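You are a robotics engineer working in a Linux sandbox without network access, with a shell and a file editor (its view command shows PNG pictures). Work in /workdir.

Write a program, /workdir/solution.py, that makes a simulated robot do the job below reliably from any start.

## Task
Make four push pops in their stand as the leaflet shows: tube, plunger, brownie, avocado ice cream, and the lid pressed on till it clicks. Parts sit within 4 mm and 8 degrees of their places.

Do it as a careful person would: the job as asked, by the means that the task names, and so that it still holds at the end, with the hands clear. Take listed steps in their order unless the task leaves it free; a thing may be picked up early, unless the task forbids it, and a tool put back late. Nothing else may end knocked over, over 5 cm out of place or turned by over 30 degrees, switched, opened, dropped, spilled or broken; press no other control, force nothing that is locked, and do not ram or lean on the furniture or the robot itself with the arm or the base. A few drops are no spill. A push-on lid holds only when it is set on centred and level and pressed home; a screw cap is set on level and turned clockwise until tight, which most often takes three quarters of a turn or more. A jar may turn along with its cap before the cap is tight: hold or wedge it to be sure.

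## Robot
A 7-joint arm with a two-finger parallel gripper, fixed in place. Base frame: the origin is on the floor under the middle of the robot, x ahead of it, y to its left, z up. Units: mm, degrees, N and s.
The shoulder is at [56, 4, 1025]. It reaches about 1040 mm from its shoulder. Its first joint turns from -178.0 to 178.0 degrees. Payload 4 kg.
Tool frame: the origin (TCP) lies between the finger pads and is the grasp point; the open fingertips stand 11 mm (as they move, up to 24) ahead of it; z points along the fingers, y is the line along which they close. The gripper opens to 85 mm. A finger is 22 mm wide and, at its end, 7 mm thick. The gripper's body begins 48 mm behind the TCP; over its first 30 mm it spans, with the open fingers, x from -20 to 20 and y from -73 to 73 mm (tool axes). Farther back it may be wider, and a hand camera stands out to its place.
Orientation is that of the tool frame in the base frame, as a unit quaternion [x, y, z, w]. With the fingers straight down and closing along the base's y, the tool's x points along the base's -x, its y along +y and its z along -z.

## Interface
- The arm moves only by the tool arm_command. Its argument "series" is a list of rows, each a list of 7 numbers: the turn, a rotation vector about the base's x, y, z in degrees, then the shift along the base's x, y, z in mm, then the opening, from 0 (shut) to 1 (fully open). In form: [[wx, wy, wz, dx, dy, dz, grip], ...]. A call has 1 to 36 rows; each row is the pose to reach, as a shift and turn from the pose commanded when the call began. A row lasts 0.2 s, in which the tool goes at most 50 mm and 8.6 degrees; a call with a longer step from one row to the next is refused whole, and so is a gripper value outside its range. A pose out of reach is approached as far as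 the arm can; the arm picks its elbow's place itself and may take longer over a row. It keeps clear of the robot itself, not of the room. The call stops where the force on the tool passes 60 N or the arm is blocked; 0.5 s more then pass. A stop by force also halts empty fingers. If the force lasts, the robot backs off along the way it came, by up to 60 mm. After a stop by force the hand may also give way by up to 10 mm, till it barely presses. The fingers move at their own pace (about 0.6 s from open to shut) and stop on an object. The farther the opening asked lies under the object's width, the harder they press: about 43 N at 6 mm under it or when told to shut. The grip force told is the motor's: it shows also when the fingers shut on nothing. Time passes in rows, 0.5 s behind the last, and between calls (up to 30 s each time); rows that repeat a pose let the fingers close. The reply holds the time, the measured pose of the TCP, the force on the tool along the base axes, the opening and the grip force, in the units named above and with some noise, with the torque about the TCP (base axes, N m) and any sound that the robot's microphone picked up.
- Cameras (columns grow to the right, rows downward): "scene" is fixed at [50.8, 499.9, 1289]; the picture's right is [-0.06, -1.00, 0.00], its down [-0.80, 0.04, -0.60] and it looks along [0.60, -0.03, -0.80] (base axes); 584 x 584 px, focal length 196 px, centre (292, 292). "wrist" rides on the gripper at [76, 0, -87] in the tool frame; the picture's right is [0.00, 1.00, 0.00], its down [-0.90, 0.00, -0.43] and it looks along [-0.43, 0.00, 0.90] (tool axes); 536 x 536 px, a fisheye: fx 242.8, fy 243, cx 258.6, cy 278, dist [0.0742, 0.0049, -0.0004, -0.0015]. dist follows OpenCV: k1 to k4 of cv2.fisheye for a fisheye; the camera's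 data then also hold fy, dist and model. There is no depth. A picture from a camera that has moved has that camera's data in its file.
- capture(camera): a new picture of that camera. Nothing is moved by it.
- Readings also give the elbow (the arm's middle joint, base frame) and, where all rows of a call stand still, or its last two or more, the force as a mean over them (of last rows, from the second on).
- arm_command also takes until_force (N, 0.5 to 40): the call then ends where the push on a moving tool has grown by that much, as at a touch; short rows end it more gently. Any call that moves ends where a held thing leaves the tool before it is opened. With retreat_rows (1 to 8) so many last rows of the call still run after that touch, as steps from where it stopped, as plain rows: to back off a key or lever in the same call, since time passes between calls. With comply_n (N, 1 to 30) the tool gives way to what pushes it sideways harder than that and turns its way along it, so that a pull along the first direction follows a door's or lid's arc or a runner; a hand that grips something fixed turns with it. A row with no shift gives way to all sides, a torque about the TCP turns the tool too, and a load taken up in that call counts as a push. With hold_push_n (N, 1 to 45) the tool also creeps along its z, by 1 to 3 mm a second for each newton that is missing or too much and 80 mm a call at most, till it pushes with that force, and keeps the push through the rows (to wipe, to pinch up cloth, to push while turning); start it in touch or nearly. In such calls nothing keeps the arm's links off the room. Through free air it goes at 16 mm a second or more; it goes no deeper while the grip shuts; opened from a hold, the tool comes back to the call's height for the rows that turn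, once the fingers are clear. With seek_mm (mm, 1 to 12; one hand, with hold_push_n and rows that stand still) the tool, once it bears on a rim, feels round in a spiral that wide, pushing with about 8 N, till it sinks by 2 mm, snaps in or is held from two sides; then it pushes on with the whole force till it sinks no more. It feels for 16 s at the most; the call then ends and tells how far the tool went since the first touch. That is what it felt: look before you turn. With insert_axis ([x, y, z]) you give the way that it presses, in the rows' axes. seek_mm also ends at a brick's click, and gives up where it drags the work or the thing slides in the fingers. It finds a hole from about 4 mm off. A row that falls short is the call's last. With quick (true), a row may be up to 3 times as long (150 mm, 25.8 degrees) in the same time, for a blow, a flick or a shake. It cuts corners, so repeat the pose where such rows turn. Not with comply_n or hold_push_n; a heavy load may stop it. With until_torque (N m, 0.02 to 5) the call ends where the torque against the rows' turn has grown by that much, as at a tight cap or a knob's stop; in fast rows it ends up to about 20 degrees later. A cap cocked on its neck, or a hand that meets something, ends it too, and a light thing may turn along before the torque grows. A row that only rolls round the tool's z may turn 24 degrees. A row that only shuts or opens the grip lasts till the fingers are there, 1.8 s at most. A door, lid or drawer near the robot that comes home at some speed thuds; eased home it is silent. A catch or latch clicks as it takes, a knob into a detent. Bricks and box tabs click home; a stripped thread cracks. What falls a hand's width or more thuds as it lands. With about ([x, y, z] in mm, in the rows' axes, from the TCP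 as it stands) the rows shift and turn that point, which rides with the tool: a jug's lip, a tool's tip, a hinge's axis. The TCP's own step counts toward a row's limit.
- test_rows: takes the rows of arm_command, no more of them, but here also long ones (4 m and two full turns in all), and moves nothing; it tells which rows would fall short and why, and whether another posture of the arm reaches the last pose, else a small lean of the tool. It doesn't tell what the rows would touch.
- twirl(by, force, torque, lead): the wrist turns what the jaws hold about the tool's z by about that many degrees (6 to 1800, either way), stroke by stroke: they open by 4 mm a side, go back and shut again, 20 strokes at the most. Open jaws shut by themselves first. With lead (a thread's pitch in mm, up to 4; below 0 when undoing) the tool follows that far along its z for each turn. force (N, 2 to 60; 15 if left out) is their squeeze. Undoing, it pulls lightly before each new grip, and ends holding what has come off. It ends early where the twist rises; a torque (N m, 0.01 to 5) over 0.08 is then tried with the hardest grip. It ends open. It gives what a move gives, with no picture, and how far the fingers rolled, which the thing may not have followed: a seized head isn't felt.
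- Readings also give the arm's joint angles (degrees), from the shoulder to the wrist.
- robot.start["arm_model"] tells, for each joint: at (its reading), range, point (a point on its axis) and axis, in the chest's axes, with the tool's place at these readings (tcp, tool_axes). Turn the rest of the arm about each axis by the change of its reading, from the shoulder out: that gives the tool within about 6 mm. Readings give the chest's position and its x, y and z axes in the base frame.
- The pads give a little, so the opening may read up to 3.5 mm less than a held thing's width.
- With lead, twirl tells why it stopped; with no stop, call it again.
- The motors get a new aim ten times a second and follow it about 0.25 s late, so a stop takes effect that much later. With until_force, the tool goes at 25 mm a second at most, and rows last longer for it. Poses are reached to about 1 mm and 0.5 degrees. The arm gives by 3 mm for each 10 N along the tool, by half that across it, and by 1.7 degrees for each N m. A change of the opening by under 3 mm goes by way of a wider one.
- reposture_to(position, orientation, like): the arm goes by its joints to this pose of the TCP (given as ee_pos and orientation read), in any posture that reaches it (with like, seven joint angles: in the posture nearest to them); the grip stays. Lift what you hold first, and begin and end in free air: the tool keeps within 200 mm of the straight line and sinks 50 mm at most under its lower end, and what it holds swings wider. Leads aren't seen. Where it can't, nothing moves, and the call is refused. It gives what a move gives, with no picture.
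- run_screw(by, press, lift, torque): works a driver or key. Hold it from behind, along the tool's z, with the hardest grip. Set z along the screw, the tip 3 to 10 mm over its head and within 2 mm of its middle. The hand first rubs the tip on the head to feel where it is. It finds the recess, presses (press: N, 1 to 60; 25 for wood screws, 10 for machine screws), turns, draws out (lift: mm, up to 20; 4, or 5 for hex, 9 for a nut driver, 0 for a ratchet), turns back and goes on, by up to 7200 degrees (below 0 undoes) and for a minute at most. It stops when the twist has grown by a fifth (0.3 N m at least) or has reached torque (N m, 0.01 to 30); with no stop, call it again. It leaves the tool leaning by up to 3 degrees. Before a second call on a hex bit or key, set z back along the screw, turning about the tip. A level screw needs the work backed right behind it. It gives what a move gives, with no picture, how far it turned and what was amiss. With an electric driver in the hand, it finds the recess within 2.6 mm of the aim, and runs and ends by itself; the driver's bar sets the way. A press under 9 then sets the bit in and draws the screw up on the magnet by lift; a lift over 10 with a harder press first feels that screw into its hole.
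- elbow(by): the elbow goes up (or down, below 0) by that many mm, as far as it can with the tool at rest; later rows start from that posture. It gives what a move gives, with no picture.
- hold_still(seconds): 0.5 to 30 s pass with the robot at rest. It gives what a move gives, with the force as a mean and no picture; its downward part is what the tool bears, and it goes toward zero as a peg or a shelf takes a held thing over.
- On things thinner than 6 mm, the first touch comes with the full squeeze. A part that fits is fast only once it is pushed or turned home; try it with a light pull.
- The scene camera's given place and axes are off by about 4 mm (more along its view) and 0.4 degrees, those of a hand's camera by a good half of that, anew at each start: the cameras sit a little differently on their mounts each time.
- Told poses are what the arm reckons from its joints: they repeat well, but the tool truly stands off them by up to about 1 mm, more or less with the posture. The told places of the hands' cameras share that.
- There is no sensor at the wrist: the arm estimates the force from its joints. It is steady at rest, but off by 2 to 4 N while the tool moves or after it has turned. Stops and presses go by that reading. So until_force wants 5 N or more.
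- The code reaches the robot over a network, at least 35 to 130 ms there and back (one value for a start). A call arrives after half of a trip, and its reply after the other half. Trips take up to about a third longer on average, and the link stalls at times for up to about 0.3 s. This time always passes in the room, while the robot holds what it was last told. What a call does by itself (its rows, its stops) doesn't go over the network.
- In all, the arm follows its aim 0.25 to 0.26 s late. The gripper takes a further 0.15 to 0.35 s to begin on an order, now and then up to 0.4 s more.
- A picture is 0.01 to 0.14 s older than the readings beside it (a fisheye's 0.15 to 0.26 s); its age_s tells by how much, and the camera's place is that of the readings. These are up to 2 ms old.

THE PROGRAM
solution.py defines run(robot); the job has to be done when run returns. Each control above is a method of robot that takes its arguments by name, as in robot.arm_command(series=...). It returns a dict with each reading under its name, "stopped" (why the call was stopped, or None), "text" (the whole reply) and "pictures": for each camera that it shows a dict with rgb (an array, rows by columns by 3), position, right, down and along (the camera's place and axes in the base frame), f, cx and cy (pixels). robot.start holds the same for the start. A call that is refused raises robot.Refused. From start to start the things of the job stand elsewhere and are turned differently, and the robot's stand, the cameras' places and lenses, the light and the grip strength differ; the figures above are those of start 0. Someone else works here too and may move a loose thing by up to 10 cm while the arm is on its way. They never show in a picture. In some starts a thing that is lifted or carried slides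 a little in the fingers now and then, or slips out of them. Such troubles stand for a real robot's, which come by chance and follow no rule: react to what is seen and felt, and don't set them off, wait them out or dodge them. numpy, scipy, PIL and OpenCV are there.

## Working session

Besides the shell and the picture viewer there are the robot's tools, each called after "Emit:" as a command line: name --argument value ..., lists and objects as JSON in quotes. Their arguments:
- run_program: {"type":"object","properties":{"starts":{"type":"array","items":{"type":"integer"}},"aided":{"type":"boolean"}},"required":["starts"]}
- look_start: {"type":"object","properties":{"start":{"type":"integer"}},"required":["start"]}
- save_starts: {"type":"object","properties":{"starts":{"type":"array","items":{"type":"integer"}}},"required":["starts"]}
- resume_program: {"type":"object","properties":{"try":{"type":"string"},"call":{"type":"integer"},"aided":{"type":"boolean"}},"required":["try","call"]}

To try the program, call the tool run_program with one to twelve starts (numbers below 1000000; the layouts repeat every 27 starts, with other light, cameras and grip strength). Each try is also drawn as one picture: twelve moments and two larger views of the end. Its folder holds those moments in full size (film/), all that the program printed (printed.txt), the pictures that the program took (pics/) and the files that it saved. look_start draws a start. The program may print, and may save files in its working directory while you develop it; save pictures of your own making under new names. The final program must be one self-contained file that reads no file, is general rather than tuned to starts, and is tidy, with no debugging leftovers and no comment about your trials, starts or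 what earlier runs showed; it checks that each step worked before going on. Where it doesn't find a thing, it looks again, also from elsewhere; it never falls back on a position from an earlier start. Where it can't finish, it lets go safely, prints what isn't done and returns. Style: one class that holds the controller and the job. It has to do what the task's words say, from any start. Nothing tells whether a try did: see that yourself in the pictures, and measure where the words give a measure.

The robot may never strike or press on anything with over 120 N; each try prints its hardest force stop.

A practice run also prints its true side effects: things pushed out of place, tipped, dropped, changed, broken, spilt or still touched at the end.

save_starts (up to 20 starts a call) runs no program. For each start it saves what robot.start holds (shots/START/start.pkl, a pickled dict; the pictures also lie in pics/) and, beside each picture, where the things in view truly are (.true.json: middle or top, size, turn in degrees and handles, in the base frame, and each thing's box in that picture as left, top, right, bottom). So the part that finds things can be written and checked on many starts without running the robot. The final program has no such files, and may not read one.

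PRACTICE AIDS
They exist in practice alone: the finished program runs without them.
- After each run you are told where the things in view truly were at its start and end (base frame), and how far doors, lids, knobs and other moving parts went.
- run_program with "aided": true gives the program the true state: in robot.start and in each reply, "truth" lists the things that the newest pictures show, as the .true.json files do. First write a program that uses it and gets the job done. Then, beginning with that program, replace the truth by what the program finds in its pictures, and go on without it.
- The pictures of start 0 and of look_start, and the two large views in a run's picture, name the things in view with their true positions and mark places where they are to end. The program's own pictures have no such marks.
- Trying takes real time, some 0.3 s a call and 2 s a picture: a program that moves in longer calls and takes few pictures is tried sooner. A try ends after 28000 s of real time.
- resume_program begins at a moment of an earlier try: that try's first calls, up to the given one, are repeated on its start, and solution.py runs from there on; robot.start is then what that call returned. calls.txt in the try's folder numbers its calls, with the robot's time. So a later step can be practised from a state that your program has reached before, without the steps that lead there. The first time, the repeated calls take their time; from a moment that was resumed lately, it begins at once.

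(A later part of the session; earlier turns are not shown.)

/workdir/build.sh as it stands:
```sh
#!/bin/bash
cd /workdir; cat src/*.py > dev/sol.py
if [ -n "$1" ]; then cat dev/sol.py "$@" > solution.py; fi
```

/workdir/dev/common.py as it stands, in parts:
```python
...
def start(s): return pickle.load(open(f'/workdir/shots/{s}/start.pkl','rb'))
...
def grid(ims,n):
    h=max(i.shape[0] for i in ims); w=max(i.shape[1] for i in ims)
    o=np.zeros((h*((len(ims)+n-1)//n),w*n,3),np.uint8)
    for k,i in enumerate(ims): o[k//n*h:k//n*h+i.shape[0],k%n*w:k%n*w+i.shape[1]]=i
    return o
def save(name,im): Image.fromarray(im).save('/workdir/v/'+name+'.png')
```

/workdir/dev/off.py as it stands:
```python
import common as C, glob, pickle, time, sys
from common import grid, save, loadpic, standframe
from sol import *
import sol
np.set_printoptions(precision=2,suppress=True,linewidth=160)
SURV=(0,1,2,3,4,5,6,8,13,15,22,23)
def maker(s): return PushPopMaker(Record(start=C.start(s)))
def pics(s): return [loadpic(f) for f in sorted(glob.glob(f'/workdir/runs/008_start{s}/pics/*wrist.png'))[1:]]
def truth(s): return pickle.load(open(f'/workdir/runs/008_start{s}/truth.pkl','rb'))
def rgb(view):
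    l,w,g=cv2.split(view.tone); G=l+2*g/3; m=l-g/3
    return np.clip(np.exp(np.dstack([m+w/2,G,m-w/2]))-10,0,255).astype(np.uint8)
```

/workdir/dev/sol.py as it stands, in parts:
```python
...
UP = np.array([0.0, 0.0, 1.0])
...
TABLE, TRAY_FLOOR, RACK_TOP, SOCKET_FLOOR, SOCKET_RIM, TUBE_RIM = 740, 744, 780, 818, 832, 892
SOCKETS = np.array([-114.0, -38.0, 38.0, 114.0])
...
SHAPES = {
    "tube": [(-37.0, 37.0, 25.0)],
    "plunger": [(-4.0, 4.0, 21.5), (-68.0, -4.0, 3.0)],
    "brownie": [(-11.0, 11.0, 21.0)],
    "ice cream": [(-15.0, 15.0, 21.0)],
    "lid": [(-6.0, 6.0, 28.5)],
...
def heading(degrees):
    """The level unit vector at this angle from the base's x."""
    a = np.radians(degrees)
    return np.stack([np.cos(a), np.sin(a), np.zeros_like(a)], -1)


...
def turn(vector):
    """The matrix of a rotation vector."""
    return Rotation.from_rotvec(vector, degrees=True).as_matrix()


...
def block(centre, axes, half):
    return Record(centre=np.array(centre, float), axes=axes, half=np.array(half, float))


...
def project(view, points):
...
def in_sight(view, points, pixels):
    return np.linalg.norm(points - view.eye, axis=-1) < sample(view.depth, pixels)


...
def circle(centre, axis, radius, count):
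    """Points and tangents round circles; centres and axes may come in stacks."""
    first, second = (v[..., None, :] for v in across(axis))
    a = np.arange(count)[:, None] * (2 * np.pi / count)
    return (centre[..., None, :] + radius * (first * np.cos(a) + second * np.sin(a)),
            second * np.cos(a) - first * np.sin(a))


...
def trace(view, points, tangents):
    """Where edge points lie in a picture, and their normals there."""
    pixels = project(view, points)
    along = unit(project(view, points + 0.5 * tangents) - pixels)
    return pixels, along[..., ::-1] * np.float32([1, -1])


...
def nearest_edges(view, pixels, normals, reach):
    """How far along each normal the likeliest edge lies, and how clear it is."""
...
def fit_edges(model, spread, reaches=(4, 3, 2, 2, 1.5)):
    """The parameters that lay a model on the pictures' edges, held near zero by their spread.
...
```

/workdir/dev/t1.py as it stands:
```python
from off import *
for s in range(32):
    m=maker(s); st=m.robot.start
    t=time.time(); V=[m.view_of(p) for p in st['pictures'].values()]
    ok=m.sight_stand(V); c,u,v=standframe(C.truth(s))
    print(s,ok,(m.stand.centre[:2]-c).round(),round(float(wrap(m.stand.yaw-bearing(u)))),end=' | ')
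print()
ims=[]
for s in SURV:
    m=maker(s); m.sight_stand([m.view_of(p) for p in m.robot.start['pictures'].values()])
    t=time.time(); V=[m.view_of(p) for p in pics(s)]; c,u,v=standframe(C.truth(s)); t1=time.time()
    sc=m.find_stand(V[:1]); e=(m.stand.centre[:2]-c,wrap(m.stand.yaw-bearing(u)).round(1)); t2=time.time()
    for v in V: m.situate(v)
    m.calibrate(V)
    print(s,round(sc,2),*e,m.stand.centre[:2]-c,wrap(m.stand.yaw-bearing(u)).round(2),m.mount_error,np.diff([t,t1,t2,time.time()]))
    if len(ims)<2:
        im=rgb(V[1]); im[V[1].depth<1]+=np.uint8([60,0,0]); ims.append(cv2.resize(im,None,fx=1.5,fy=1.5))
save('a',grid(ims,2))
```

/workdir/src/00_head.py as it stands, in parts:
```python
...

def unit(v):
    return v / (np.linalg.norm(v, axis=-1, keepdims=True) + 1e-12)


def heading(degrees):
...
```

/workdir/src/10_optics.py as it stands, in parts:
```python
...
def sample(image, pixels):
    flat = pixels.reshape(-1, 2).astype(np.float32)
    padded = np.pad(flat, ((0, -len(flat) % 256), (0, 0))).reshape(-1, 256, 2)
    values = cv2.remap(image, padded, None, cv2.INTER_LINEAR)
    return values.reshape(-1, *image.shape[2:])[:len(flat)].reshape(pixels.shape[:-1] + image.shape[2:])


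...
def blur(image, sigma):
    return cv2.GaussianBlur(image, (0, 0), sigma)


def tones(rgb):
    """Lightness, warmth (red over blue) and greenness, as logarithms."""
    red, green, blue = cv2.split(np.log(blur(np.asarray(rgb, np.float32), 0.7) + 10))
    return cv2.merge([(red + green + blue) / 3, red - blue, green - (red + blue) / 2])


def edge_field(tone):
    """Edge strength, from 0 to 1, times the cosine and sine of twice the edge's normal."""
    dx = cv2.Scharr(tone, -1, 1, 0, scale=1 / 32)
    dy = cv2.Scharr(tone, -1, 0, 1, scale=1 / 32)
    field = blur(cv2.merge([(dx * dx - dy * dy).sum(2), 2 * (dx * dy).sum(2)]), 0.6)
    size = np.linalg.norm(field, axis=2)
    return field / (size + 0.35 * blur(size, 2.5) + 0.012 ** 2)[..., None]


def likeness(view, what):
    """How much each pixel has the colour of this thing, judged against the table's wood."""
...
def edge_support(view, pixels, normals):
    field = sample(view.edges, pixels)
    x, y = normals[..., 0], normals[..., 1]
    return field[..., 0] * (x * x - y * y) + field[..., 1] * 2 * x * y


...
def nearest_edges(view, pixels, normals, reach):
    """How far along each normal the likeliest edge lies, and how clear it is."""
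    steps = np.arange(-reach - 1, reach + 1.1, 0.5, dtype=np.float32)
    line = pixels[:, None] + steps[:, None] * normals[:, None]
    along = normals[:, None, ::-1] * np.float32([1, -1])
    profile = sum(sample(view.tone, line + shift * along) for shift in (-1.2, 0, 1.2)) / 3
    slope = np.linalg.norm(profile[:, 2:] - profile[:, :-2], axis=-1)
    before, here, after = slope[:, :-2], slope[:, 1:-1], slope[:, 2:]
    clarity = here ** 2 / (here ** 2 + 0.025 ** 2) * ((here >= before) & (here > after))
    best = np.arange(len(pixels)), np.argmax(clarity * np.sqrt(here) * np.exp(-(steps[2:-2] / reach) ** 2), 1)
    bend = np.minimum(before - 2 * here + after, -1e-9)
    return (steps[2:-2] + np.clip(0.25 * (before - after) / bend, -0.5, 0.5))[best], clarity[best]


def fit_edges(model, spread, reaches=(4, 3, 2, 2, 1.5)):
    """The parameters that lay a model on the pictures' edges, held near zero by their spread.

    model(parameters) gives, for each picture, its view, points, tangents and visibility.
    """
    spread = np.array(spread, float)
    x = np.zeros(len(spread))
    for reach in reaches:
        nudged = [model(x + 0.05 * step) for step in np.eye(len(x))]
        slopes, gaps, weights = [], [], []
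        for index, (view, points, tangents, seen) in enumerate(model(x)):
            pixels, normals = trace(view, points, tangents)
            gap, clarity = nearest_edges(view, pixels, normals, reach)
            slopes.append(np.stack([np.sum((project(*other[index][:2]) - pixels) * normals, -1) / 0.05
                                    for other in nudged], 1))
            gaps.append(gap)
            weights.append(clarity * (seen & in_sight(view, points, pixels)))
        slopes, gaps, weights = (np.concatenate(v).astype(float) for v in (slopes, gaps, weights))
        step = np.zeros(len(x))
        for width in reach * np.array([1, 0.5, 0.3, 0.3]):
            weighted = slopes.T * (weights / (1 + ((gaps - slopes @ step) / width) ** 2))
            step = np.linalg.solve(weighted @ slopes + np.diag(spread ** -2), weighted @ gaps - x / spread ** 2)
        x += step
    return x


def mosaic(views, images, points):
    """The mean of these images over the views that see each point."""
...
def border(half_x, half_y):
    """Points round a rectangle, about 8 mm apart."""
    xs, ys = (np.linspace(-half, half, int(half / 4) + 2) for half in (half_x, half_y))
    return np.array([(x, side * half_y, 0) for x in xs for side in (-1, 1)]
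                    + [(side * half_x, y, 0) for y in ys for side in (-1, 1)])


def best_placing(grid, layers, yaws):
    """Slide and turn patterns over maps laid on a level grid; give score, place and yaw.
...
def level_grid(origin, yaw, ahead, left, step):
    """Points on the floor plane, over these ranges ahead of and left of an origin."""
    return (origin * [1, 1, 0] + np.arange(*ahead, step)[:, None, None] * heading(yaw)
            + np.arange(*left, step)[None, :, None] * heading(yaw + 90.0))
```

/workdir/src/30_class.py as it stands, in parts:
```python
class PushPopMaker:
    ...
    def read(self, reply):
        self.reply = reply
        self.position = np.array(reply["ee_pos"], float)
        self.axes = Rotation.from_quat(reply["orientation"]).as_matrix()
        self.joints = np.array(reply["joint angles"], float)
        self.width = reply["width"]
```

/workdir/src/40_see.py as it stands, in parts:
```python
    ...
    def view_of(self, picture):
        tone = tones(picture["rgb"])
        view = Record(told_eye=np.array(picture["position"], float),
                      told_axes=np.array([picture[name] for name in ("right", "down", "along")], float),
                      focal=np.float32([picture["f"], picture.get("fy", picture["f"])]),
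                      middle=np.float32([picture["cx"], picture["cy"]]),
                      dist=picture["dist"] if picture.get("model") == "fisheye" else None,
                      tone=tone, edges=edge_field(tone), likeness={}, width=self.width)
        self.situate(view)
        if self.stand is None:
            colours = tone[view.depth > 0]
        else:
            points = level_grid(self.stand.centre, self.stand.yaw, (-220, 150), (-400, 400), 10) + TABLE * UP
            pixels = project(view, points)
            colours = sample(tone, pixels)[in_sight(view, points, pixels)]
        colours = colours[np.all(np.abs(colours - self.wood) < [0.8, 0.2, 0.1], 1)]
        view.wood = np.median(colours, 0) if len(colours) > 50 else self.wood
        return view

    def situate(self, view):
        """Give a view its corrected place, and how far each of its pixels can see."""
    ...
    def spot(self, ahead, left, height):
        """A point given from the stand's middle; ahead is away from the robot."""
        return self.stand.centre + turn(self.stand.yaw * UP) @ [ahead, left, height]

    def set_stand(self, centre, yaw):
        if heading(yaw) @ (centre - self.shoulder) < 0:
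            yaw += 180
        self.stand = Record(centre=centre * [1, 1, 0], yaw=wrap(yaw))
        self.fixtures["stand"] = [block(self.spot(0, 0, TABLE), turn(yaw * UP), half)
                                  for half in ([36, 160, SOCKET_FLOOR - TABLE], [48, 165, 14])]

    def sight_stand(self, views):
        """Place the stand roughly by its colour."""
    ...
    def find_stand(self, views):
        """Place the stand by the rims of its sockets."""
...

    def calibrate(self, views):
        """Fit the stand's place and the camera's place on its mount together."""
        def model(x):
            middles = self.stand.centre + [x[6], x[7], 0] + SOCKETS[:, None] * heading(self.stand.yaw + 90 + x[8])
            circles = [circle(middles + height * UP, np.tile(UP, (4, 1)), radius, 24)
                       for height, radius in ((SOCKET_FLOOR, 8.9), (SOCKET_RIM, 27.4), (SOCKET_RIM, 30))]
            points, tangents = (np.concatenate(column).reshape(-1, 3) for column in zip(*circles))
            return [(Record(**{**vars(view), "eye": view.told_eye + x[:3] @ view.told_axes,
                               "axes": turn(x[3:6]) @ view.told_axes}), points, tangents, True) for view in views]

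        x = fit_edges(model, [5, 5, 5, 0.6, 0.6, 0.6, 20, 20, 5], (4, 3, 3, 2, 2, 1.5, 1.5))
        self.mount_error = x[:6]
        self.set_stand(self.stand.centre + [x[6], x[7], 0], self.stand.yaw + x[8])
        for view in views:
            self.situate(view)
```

View /workdir/v/a.png

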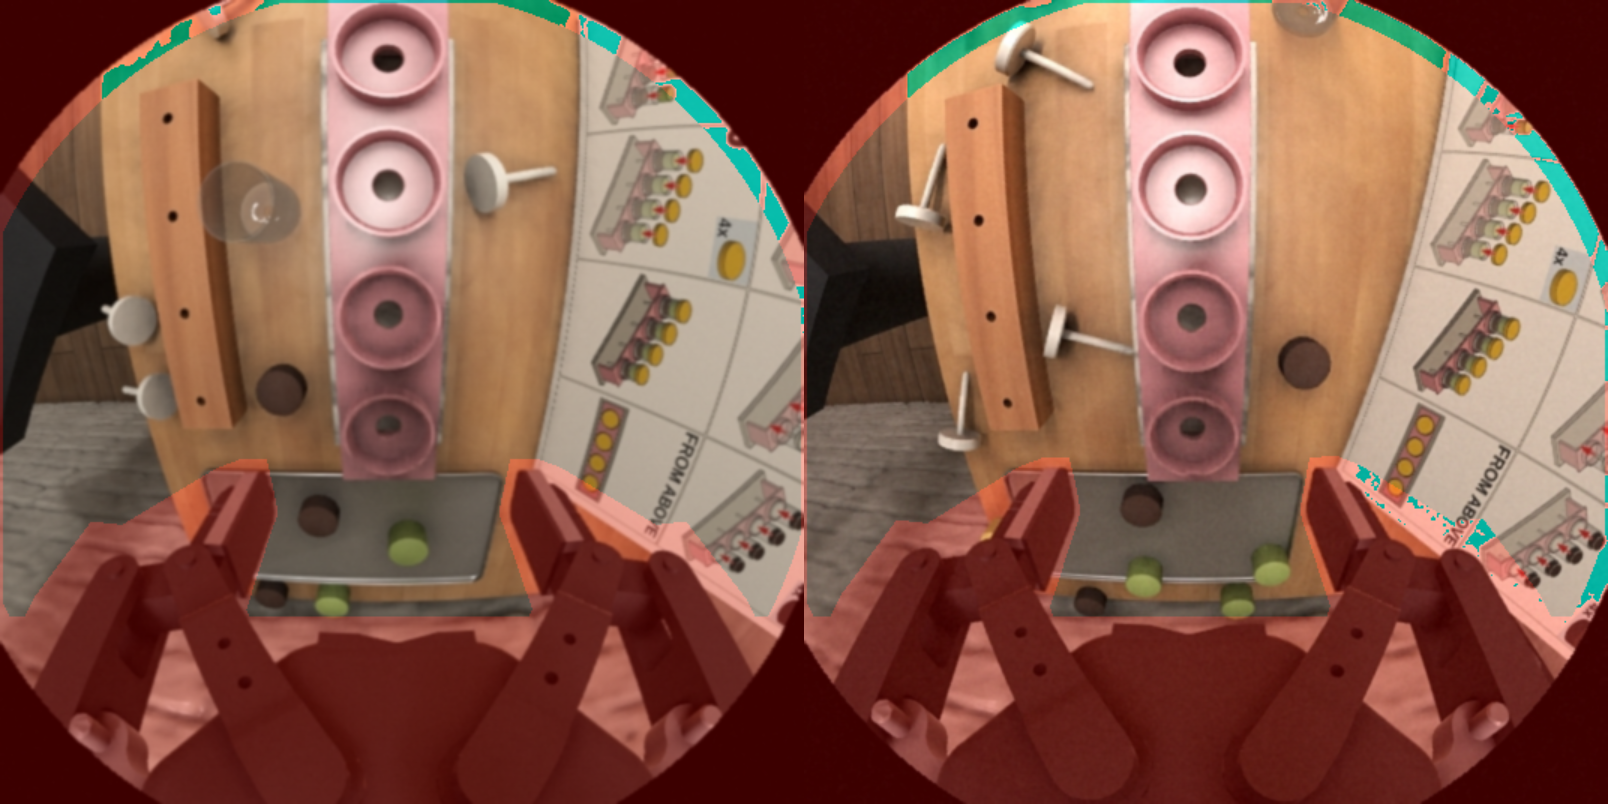

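```bash
cd /workdir/dev && cat >> off.py <<'E'
def prepared(s):
    m=maker(s); m.sight_stand([m.view_of(p) for p in m.robot.start['pictures'].values()])
    V=[m.view_of(p) for p in pics(s)]; m.find_stand(V[:1])
    for v in V: m.situate(v)
    m.calibrate(V); return m,V
def crop(view,centre,rad,pts=(),size=300,cols=((255,0,0),(0,0,255),(0,255,0),(255,255,0))):
    c=project(view,centre); r=rad*243/np.linalg.norm(centre-view.eye); k=size/(2*r)
    M=np.float32([[k,0,size/2-k*c[0]],[0,k,size/2-k*c[1]]]); im=cv2.warpAffine(rgb(view),M,(size,size),flags=cv2.INTER_CUBIC)
    for P,col in zip(pts,cols):
        for p in project(view,P).reshape(-1,2): cv2.circle(im,tuple(np.int32((M@[*p,1])*8)),9,col,-1,cv2.LINE_AA,3)
    return im
E
cat > t2.py <<'E'
from off import *
ims=[];X=[]
for s in SURV:
    m,V=prepared(s)
    def model(x):
        middles = m.stand.centre + [x[6], x[7], 0] + SOCKETS[:, None]*(1+x[9]/76) * heading(m.stand.yaw + 90 + x[8])
        circles = [circle(middles + height * UP, np.tile(UP, (4, 1)), radius, 24) for height, radius in ((SOCKET_FLOOR+x[10], 8.9+x[11]), (SOCKET_RIM, 27.4+x[12]), (SOCKET_RIM, 30+x[13]))]
        points, tangents = (np.concatenate(column).reshape(-1, 3) for column in zip(*circles))
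        e=x[:6]+m.mount_error
        return [(Record(**{**vars(view), "eye": view.told_eye + e[:3] @ view.told_axes,"axes": turn(e[3:6]) @ view.told_axes}), points, tangents, True) for view in V]
    x=fit_edges(model,[5,5,5,.6,.6,.6,20,20,5,1,2,1,1,1],(2,2,1.5,1.5,1.5)); X.append(np.r_[x[:6]+m.mount_error,x[9:]]); print(s,X[-1])
    if s in(0,13):
        for i,k in((1,1),(1,2),(3,3),(7,1)):
            v,P,_,_=model(x)[i]; ims.append(crop(v,m.spot(0,SOCKETS[k],826),42,[P],400))
print(np.mean(X,0),np.std(X,0))
save('a',grid(ims,4))
E
python t2.py
```

```text
0 [-1.08  0.07 -1.14 -0.03 -0.12 -0.07 -0.14 -0.19 -0.55 -0.59  0.43]
1 [ 1.19 -1.52 -3.49  0.58  0.1  -0.19 -0.06 -0.26 -0.37 -0.38  0.32]
2 [ 0.78 -1.01 -0.36  0.37  0.08  0.01 -0.02 -0.23 -0.53 -0.56  0.48]
3 [ 0.07  0.71  2.23  0.16  0.03  0.12 -0.05 -0.1  -0.82 -0.87  0.64]
4 [ 1.43 -2.05  0.8   0.21 -0.24 -0.11 -0.04 -0.11 -0.67 -0.58  0.49]
5 [ 0.79  4.37 -3.3   0.14 -0.37  0.27 -0.1   4.3  -0.76  0.64 -1.77]
6 [-0.9   0.76  3.39  0.42  0.21  0.03 -0.07 -0.35 -0.46 -0.47  0.37]
8 [ 0.08 -1.2  -0.34  0.38  0.04 -0.05  0.   -0.28 -0.47 -0.52  0.41]
13 [-1.1  -2.37 -6.4   0.29 -0.12 -0.   -0.15  0.03 -0.75 -0.79  0.55]
15 [ 1.22  0.25  2.05 -0.28  0.34  0.07 -0.01 -0.29 -0.53 -0.68  0.53]
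22 [ 0.03  2.42  1.37  0.07  0.08 -0.06 -0.08 -0.11 -0.65 -0.57  0.46]
23 [-1.54  2.1  -5.9   0.28 -0.17  0.06 -0.1  -0.23 -0.42 -0.44  0.32]
[ 0.08  0.21 -0.92  0.22 -0.01  0.01 -0.07  0.18 -0.58 -0.48  0.27] [0.99 1.93 3.07 0.22 0.19 0.11 0.05 1.25 0.14 0.36 0.62]
```

View /workdir/v/a.png

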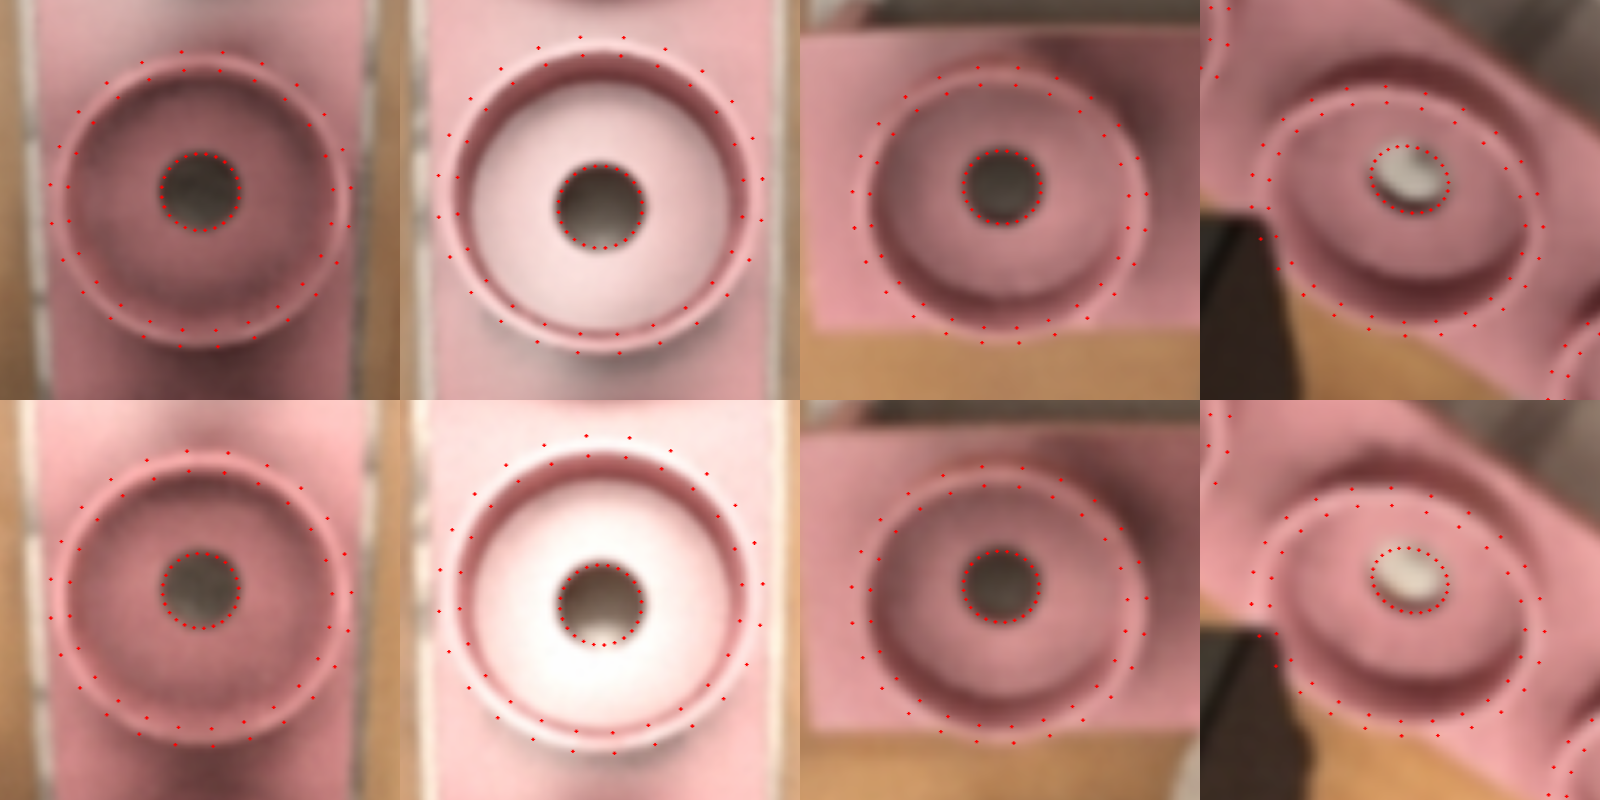

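```bash
cd /workdir && python - <<'E'
import re
p='src/10_optics.py'; s=open(p).read()
s=s.replace("""    profile = sum(sample(view.tone, line + shift * along) for shift in (-1.2, 0, 1.2)) / 3
    slope = np.linalg.norm(profile[:, 2:] - profile[:, :-2], axis=-1)
""","""    profile = sum(sample(view.rgb, line + shift * along) for shift in (-1.2, 0, 1.2)) + 30
    profile = profile / profile.mean(1, keepdims=True) @ TONES
    slope = np.linalg.norm(profile[:, 2:] - profile[:, :-2], axis=-1)
""")
a=s.index('def tones'); b=s.index('def edge_field'); s=s[:a]+s[b:]
open(p,'w').write(s)
p='src/00_head.py'; s=open(p).read()
s=s.replace("""}


def unit""","""}

# From the logarithms of red, green and blue to lightness, warmth and greenness.
TONES = np.float32([[1 / 3, 1, -0.5], [1 / 3, 0, 1], [1 / 3, -1, -0.5]])


def unit""")
open(p,'w').write(s)
p='src/40_see.py'; s=open(p).read()
s=s.replace("""        tone = tones(picture["rgb"])
""","""        rgb = np.asarray(picture["rgb"], np.float32)
        tone = np.log(blur(rgb, 0.7) + 10) @ TONES
""").replace("tone=tone, edges","rgb=blur(rgb, 0.5), tone=tone, edges")
a=s.index('    def calibrate')
s=s[:a]+'''    def socket_edges(self, shift, swell, rims=True):
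        """The sockets' holes and rims, with the stand moved by (x, y, yaw) and their radii swollen."""
        middles = self.stand.centre + [*shift[:2], 0] + SOCKETS[:, None] * heading(self.stand.yaw + 90 + shift[2])
        rings = [(SOCKET_FLOOR, 8.9 + swell[0]), (SOCKET_RIM, 27.2 - swell[1]), (SOCKET_RIM, 30.2 + swell[1])]
        circles = [circle(middles + height * UP, np.tile(UP, (4, 1)), radius, 24)
                   for height, radius in rings[:3 if rims else 1]]
        return [np.concatenate(column).reshape(-1, 3) for column in zip(*circles)] + [True]

    def calibrate(self, views):
        """Fit the stand's place and the camera's place on its mount together."""
        def model(x):
            error = self.mount_error + x[:6]
            edges = self.socket_edges(x[6:9], x[9:], rims)
            return [(Record(**{**vars(view), "eye": view.told_eye + error[:3] @ view.told_axes,
                               "axes": turn(error[3:]) @ view.told_axes}), *edges) for view in views]

        for rims, reaches in ((False, (6, 5, 4, 3, 2)), (True, (1.5, 1.5, 1, 1))):
            x = fit_edges(model, [8, 8, 8, 1, 1, 1, 20, 20, 5, 0.3 * rims + 0.01, 0.3], reaches)
            self.mount_error = self.mount_error + x[:6]
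            self.set_stand(self.stand.centre + [x[6], x[7], 0], self.stand.yaw + x[8])
        for view in views:
            self.situate(view)

'''
open(p,'w').write(s)
E
./build.sh; cd dev; python t1.py | tail -12
```

```text
0 2.12 [-1.2  -0.15] 0.0 [-1.41  0.67] 0.12 [-1.21  0.54 -1.13 -0.12 -0.14 -0.09] [0.71 0.66 0.71]
1 2.0 [ 0.24 -1.76] 0.0 [ 0.6  -0.26] -0.05 [ 1.03 -0.92 -3.35  0.45  0.08 -0.21] [0.74 0.65 0.71]
2 2.3 [ 1.  -2.1] -0.8 [ 0.43 -0.97] -0.02 [ 0.61 -0.72 -0.28  0.32  0.05 -0.01] [0.63 0.68 0.72]
3 2.03 [ 3.  -2.1] -0.8 [-0.09 -0.04] 0.03 [-0.    1.    2.32  0.1   0.02  0.1 ] [0.64 0.69 0.73]
4 1.94 [1.  3.9] 0.0 [0.52 1.22] 0.05 [ 1.36 -1.83  0.91  0.16 -0.25 -0.12] [0.64 0.66 0.71]
5 2.39 [1.61 3.51] 0.0 [-1.44  0.41] 0.05 [ 1.26  1.53  0.5   0.3  -0.28  0.32] [0.62 0.63 0.71]
6 2.45 [5.35 1.19] -0.2 [-0.82 -0.18] -0.41 [-0.87  0.85  3.35  0.41  0.22  0.03] [0.63 0.66 0.71]
8 2.1 [ 0.9 -2.1] 0.0 [-0.16 -0.63] 0.01 [ 0.   -0.94 -0.27  0.34  0.03 -0.07] [0.65 0.69 0.75]
13 1.78 [-2.1  -3.45] 0.2 [-1.15 -1.1 ] 0.11 [-1.1  -1.85 -6.06  0.17 -0.11 -0.02] [0.66 0.71 0.77]
15 2.39 [ 2.31 -0.76] 0.2 [0.31 0.62] -0.21 [ 1.08  0.28  2.02 -0.28  0.32  0.06] [0.67 0.71 0.75]
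22 1.93 [2.89 2.24] 0.0 [-0.66  0.32] -0.04 [ 0.02  2.82  1.57 -0.01  0.08 -0.07] [0.67 0.7  0.75]
23 1.98 [ 2.  -1.9] 0.5 [ 2.14 -1.12] 0.47 [ 0.66  0.58 -2.34  0.19  0.13  0.07] [0.65 0.68 0.74]
```

```bash
cd /workdir/dev && cat > t2.py <<'E'
from off import *
ims=[]
for s in (23,13,5,0):
    m,V=prepared(s); m0=m.mount_error.copy()
    def sup():
        P,T,_=m.socket_edges([0,0,0],[0,0]); a=b=0
        for v in V:
            px,n=trace(v,P,T); se=in_sight(v,P,px); g,c=nearest_edges(v,px,n,2); a+=(c*se/(1+(g/.4)**2)).sum(); b+=se.sum()
        return round(a/b,3)
    print(s,m0,sup())
    if s==23: ims+=[crop(v,m.spot(0,0,826),150,[m.socket_edges([0,0,0],[0,0])[0]],480) for v in V[:8]]
    for k in range(2): m.calibrate(V); print('  ',m.mount_error,sup())
    for k in range(3):
        m.mount_error=m0+m.random.normal(size=6)*[2,2,4,.3,.3,.3]
        for v in V: m.situate(v)
        m.find_stand(V); m.calibrate(V); print('  r',m.mount_error,sup())
save('a',grid(ims,4))
E
python t2.py
```

```text
23 [ 0.66  0.58 -2.34  0.19  0.13  0.07] 0.309
   [-1.66  2.27 -5.92  0.26 -0.19  0.05] 0.667
   [-1.64  2.45 -5.9   0.22 -0.19  0.05] 0.67
  r [-1.13 -1.7  -3.82  0.95 -0.18  0.09] 0.361
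  r [ 5.01 -0.04 -6.74  0.46 -0.16 -0.17] 0.418
  r [-1.64  2.43 -5.91  0.23 -0.19  0.05] 0.668
13 [-1.1  -1.85 -6.06  0.17 -0.11 -0.02] 0.548
   [-1.09 -1.77 -6.12  0.17 -0.12 -0.02] 0.548
   [-1.11 -1.77 -6.12  0.17 -0.12 -0.02] 0.548
  r [-1.1  -1.76 -6.09  0.16 -0.11 -0.03] 0.548
  r [-1.17 -1.81 -6.16  0.18 -0.13 -0.03] 0.55
  r [-1.16 -1.8  -6.16  0.18 -0.13 -0.02] 0.55
5 [ 1.26  1.53  0.5   0.3  -0.28  0.32] 0.515
   [ 1.27  1.5   0.49  0.31 -0.28  0.32] 0.516
   [ 1.26  1.51  0.49  0.31 -0.28  0.32] 0.515
  r [ 1.25  1.51  0.54  0.31 -0.28  0.32] 0.516
  r [ 1.23  1.47  0.46  0.32 -0.29  0.32] 0.516
  r [ 1.23  1.48  0.45  0.32 -0.29  0.32] 0.516
0 [-1.21  0.54 -1.13 -0.12 -0.14 -0.09] 0.629
   [-1.2   0.54 -1.12 -0.12 -0.14 -0.09] 0.63
   [-1.2   0.53 -1.12 -0.12 -0.14 -0.09] 0.63
  r [-1.19  0.54 -1.1  -0.12 -0.14 -0.09] 0.629
  r [-1.25  0.55 -1.13 -0.12 -0.15 -0.1 ] 0.63
  r [-1.26  0.54 -1.14 -0.12 -0.15 -0.09] 0.629
```

```bash
cd /workdir && python - <<'E'
p='src/40_see.py'; s=open(p).read()
a=s.index('    def socket_edges')
s=s[:a]+'''    def socket_edges(self, shift, swell):
        """The sockets' holes and rims, with the stand moved by (x, y, yaw) and their radii swollen."""
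        middles = self.stand.centre + [*shift[:2], 0] + SOCKETS[:, None] * heading(self.stand.yaw + 90 + shift[2])
        circles = [circle(middles + height * UP, np.tile(UP, (4, 1)), radius, 24) for height, radius in
                   ((SOCKET_FLOOR, 8.9 + swell[0]), (SOCKET_RIM, 27.2 - swell[1]), (SOCKET_RIM, 30.2 + swell[1]))]
        return [np.concatenate(column, 1).reshape(-1, 3) for column in zip(*circles)] + [True]

    def calibrate(self, views):
        """Fit the stand's place and the camera's place on its mount together."""
        def model(x):
            edges = self.socket_edges(x[6:9], x[9:])
            return [(Record(**{**vars(view), "eye": view.told_eye + x[:3] @ view.told_axes,
                               "axes": turn(x[3:6]) @ view.told_axes}), *edges) for view in views]

        def middles(x):
            return np.concatenate([project(*shown[:2]).reshape(4, -1, 2).mean(1) for shown in model(x)])

        spread = np.array([8, 8, 8, 1, 1, 1, 20, 20, 5, 0.3, 0.3])
        shifts = np.float32(np.mgrid[-14:15, -14:15].reshape(2, -1).T)
        support = []
        for view, points, tangents, _ in model(0 * spread):
            pixels, normals = trace(view, points, tangents)
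            shifted = edge_support(view, pixels + shifts[:, None], normals) * in_sight(view, points, pixels)
            support.extend(shifted.reshape(len(shifts), 4, -1).mean(2).T)
        found, clear = middles(0 * spread) + shifts[np.argmax(support, 1)], np.max(support, 1) > 0.35
        rough = least_squares(lambda x: np.r_[(middles(x) - found)[clear].ravel(), x / spread],
                              0 * spread, lambda x: slopes_of(lambda y: np.r_[middles(y)[clear].ravel(), y / spread], x),
                              loss="soft_l1", f_scale=0.5).x
        x = rough + fit_edges(lambda step: model(rough + step), spread, (1.5, 1.5, 1.5, 1, 1))
        self.mount_error = x[:6]
        self.set_stand(self.stand.centre + [x[6], x[7], 0], self.stand.yaw + x[8])
        for view in views:
            self.situate(view)

'''
s=s.replace("""        rough = least_squares(lambda x: np.r_[(middles(x) - found)[clear].ravel(), x / spread],
                              0 * spread, lambda x: slopes_of(lambda y: np.r_[middles(y)[clear].ravel(), y / spread], x),
                              loss="soft_l1", f_scale=0.5).x
""","""        slopes = np.stack([(middles(0.05 * step) - middles(0 * step))[clear].ravel() / 0.05 for step in np.eye(11)], 1)
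        rough = robust_step(slopes, gaps[clear].ravel(), 1, 0 * spread, spread, (30, 8, 4, 2, 1, 1))
""").replace("found, clear = middles(0 * spread) + shifts","gaps, clear = shifts")
s+='''    def find_fixtures(self, views):
        """Place the table, the wall, the rack, the tray and the leaflet."""
        grid = level_grid(self.stand.centre, self.stand.yaw, (-420, 520), (-640, 640), 4)

        def laid(what, height):
            return mosaic(views, [likeness(view, what) for view in views], grid + height * UP)

        def row(ahead, left):
            return np.stack(np.broadcast_arrays(ahead, left, 0), -1)

        yaws = self.stand.yaw + np.arange(-30, 30.1, 1.5)
        wood, grey, red = laid("wood", TABLE), laid("grey", TABLE + 4), laid("rack", RACK_TOP)
        light = mosaic(views, [view.tone[..., 0] - view.wood[0] for view in views], grid + TABLE * UP)
        length, depth = np.arange(60, 800, 8), np.arange(10, 420, 8)
        _, corner, yaw = best_placing(grid, [(wood - grey, row(depth, 8)), (grey - wood, row(depth, -8)),
                                             (3 * light, row(8, length)), (-3 * light, row(-8, length))], yaws)
        self.table = Record(corner=corner, yaw=yaw, axes=turn(yaw * UP))
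        self.fixtures["wall"] = [block(corner + self.table.axes @ [0, -508, 0], self.table.axes, [3000, 500, 3000])]

        holes = mosaic(views, [np.clip(blur(view.tone[..., 0], 4) - view.tone[..., 0], 0, 0.3) for view in views],
                       grid + RACK_TOP * UP)
        _, centre, yaw = best_placing(grid, [(red, border(19, 134)), (-red, border(34, 149)),
                                             (3 * holes * blur(red, 2), row(0, SOCKETS))], yaws)
        self.fixtures["rack"] = [self.fit_block(views, centre, yaw, [25, 140, RACK_TOP - TABLE])]

        _, centre, yaw = best_placing(grid, [(grey, border(140, 70)), (wood, border(158, 88))], yaws)
        self.tray = self.fit_block(views, centre, yaw, [150, 80, 12])
        self.fixtures["tray"] = [block(self.tray.centre, self.tray.axes, [150, 80, TRAY_FLOOR - TABLE])] + [
            block(self.tray.centre + side * self.tray.axes @ offset, self.tray.axes, half) for side in (-1, 1)
            for offset, half in (([147, 0, 0], [5, 80, 13]), ([0, 77, 0], [150, 5, 13]))]

        foot = np.arange(-210, 211, 8)
        ends = [row(-4, [-225, 225]), row(8, [-205, 205]), row(8, [-235, 235])]
        _, centre, yaw = best_placing(grid, [(grey - wood, row(8, foot)), (wood - grey, row(-8, foot)),
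                                             (0.3 * grey, ends[1]), (0.3 * wood, ends[2])], yaws)
        leaning = turn(yaw * UP) @ turn([0, 27.3, 0])
        self.fixtures["leaflet"] = [block(centre + TABLE * UP + leaning @ [70, 0, 155], leaning, [70, 220, 160])]
        for view in views:
            self.situate(view)

    def fit_block(self, views, centre, yaw, half):
        """A block on the table, set by the edges of its top."""
        points = border(*half[:2]) + half[2] * UP
        tangents = np.where(np.abs(points[:, :1]) < half[0], [1, 0, 0], [0, 1, 0])

        def placed(x):
            return block(centre + [x[0], x[1], TABLE], turn((yaw + x[2]) * UP), half)

        def model(x):
            solid = placed(x)
            return [(view, solid.centre + points @ solid.axes.T, tangents @ solid.axes.T, True) for view in views]

        return placed(fit_edges(model, [4, 4, 2]))

'''
open(p,'w').write(s)
p='src/10_optics.py'; s=open(p).read()
s=s.replace('''def fit_edges''','''def robust_step(slopes, gaps, weights, x, spread, widths):
    """The change of x that closes most of the gaps, paying ever less heed to the wide ones."""
    step = np.zeros(len(x))
    for width in widths:
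        weighted = slopes.T * (weights / (1 + ((gaps - slopes @ step) / width) ** 2))
        step = np.linalg.solve(weighted @ slopes + np.diag(spread ** -2), weighted @ gaps - x / spread ** 2)
    return step


def fit_edges''')
a=s.index("        step = np.zeros(len(x))\n        for width in reach"); b=s.index("    return x\n",a)
s=s[:a]+"        x += robust_step(slopes, gaps, weights, x, spread, reach * np.array([1, 0.5, 0.3, 0.3]))\n"+s[b:]
open(p,'w').write(s)
E
./build.sh; cd dev; cat >> off.py <<'E'
def topview(m,V,z=748,step=2):
    import warnings; warnings.simplefilter('ignore')
    G=level_grid(m.stand.centre,m.stand.yaw,(-330,400),(-520,600),step)[::-1,::-1]+z*UP; st=[]
    for v in V:
        px=project(v,G); im=sample(v.rgb,px); im[sample(v.depth,px)<1]=np.nan; st.append(im)
    im=np.ascontiguousarray(np.nan_to_num(np.nanmedian(st,0)).astype(np.uint8))
    def px(P):
        d=(P-G[0,0])@turn(m.stand.yaw*UP); return np.int32(-d[...,1::-1]/step*8)
    for name,ss in m.fixtures.items():
        for b in ss:
            if len(b.half)==2: cv2.circle(im,px(b.centre),int(b.half[0]/step*8),(255,255,255),1,16,3); continue
            c=np.array([(-1,-1,1),(-1,1,1),(1,1,1),(1,-1,1)] if name!='leaflet' else [(-1,-1,-.97),(-1,1,-.97),(-1,1,1),(-1,-1,1)])
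            cv2.polylines(im,[px(b.centre+(c*b.half)@b.axes.T)],True,(0,0,255),1,16,3)
    cv2.line(im,px(m.table.corner),px(m.table.corner+1000*m.table.axes[:,1]),(0,0,255),1,16,3)
    for p in m.loose:
        for lo,hi,r in SHAPES[p.kind]:
            for l in (lo,hi): cv2.polylines(im,[px(circle(p.centre+l*p.axis,p.axis,r,20)[0])],True,{'tube':(0,255,255),'plunger':(255,0,0)}.get(p.kind,(255,0,255)),1,16,3)
            cv2.line(im,px(p.centre+lo*p.axis),px(p.centre+hi*p.axis),(255,0,0),1,16,3)
    return im
E
cat > t3.py <<'E'
from off import *
from multiprocessing import Pool
def f(s):
    cv2.setNumThreads(1)
    m,V=prepared(s); t=time.time(); m.find_fixtures(V)
    print(s,m.mount_error,round(time.time()-t,1),[((b-m.table.corner)@m.table.axes)[:2].round() for b in (m.stand.centre,m.fixtures['rack'][0].centre,m.tray.centre)])
    pickle.dump((m,V),open(f'/tmp/prep{s}.pkl','wb'))
    return topview(m,V)
save('a',grid(Pool(2).map(f,SURV),3))
E
python t3.py
```

```text
0 [-1.21  0.55 -1.12 -0.12 -0.14 -0.09] 3.3 [array([252., 200.]), array([ 97., 205.]), array([216., -82.])]
1 [ 1.03 -0.92 -3.35  0.45  0.08 -0.21] 3.1 [array([248., 200.]), array([ 93., 205.]), array([205., -81.])]
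4 [ 1.35 -1.82  0.9   0.16 -0.25 -0.12] 3.5 [array([252., 200.]), array([ 97., 205.]), array([212., -81.])]
5 [ 1.25  1.55  0.51  0.3  -0.28  0.32] 3.6 [array([252., 200.]), array([ 95., 219.]), array([209., -82.])]
13 [-1.1  -1.84 -6.07  0.17 -0.11 -0.02] 3.3 [array([229., 414.]), array([ 92., 422.]), array([205., 135.])]
15 [ 1.08  0.28  2.02 -0.28  0.32  0.06] 3.4 [array([241., 410.]), array([ 96., 411.]), array([201., 135.])]
2 [ 0.6  -0.72 -0.28  0.32  0.05 -0.01] 3.2 [array([252., 416.]), array([ 97., 421.]), array([182., 142.])]
3 [-0.    1.01  2.32  0.1   0.01  0.1 ] 3.3 [array([252., 200.]), array([ 97., 195.]), array([212., -81.])]
6 [-0.88  0.85  3.35  0.41  0.22  0.03] 3.5 [array([314., 193.]), array([ 90., 208.]), array([200., -79.])]
8 [ 0.01 -0.94 -0.27  0.34  0.03 -0.07] 3.6 [array([252., 416.]), array([ 97., 421.]), array([212., 135.])]
22 [ 0.03  2.83  1.56 -0.01  0.08 -0.07] 3.4 [array([252., 200.]), array([ 97., 205.]), array([209., -81.])]
23 [-1.62  2.31 -5.77  0.24 -0.18  0.05] 3.5 [array([238., 214.]), array([107., 194.]), array([213., -82.])]
```

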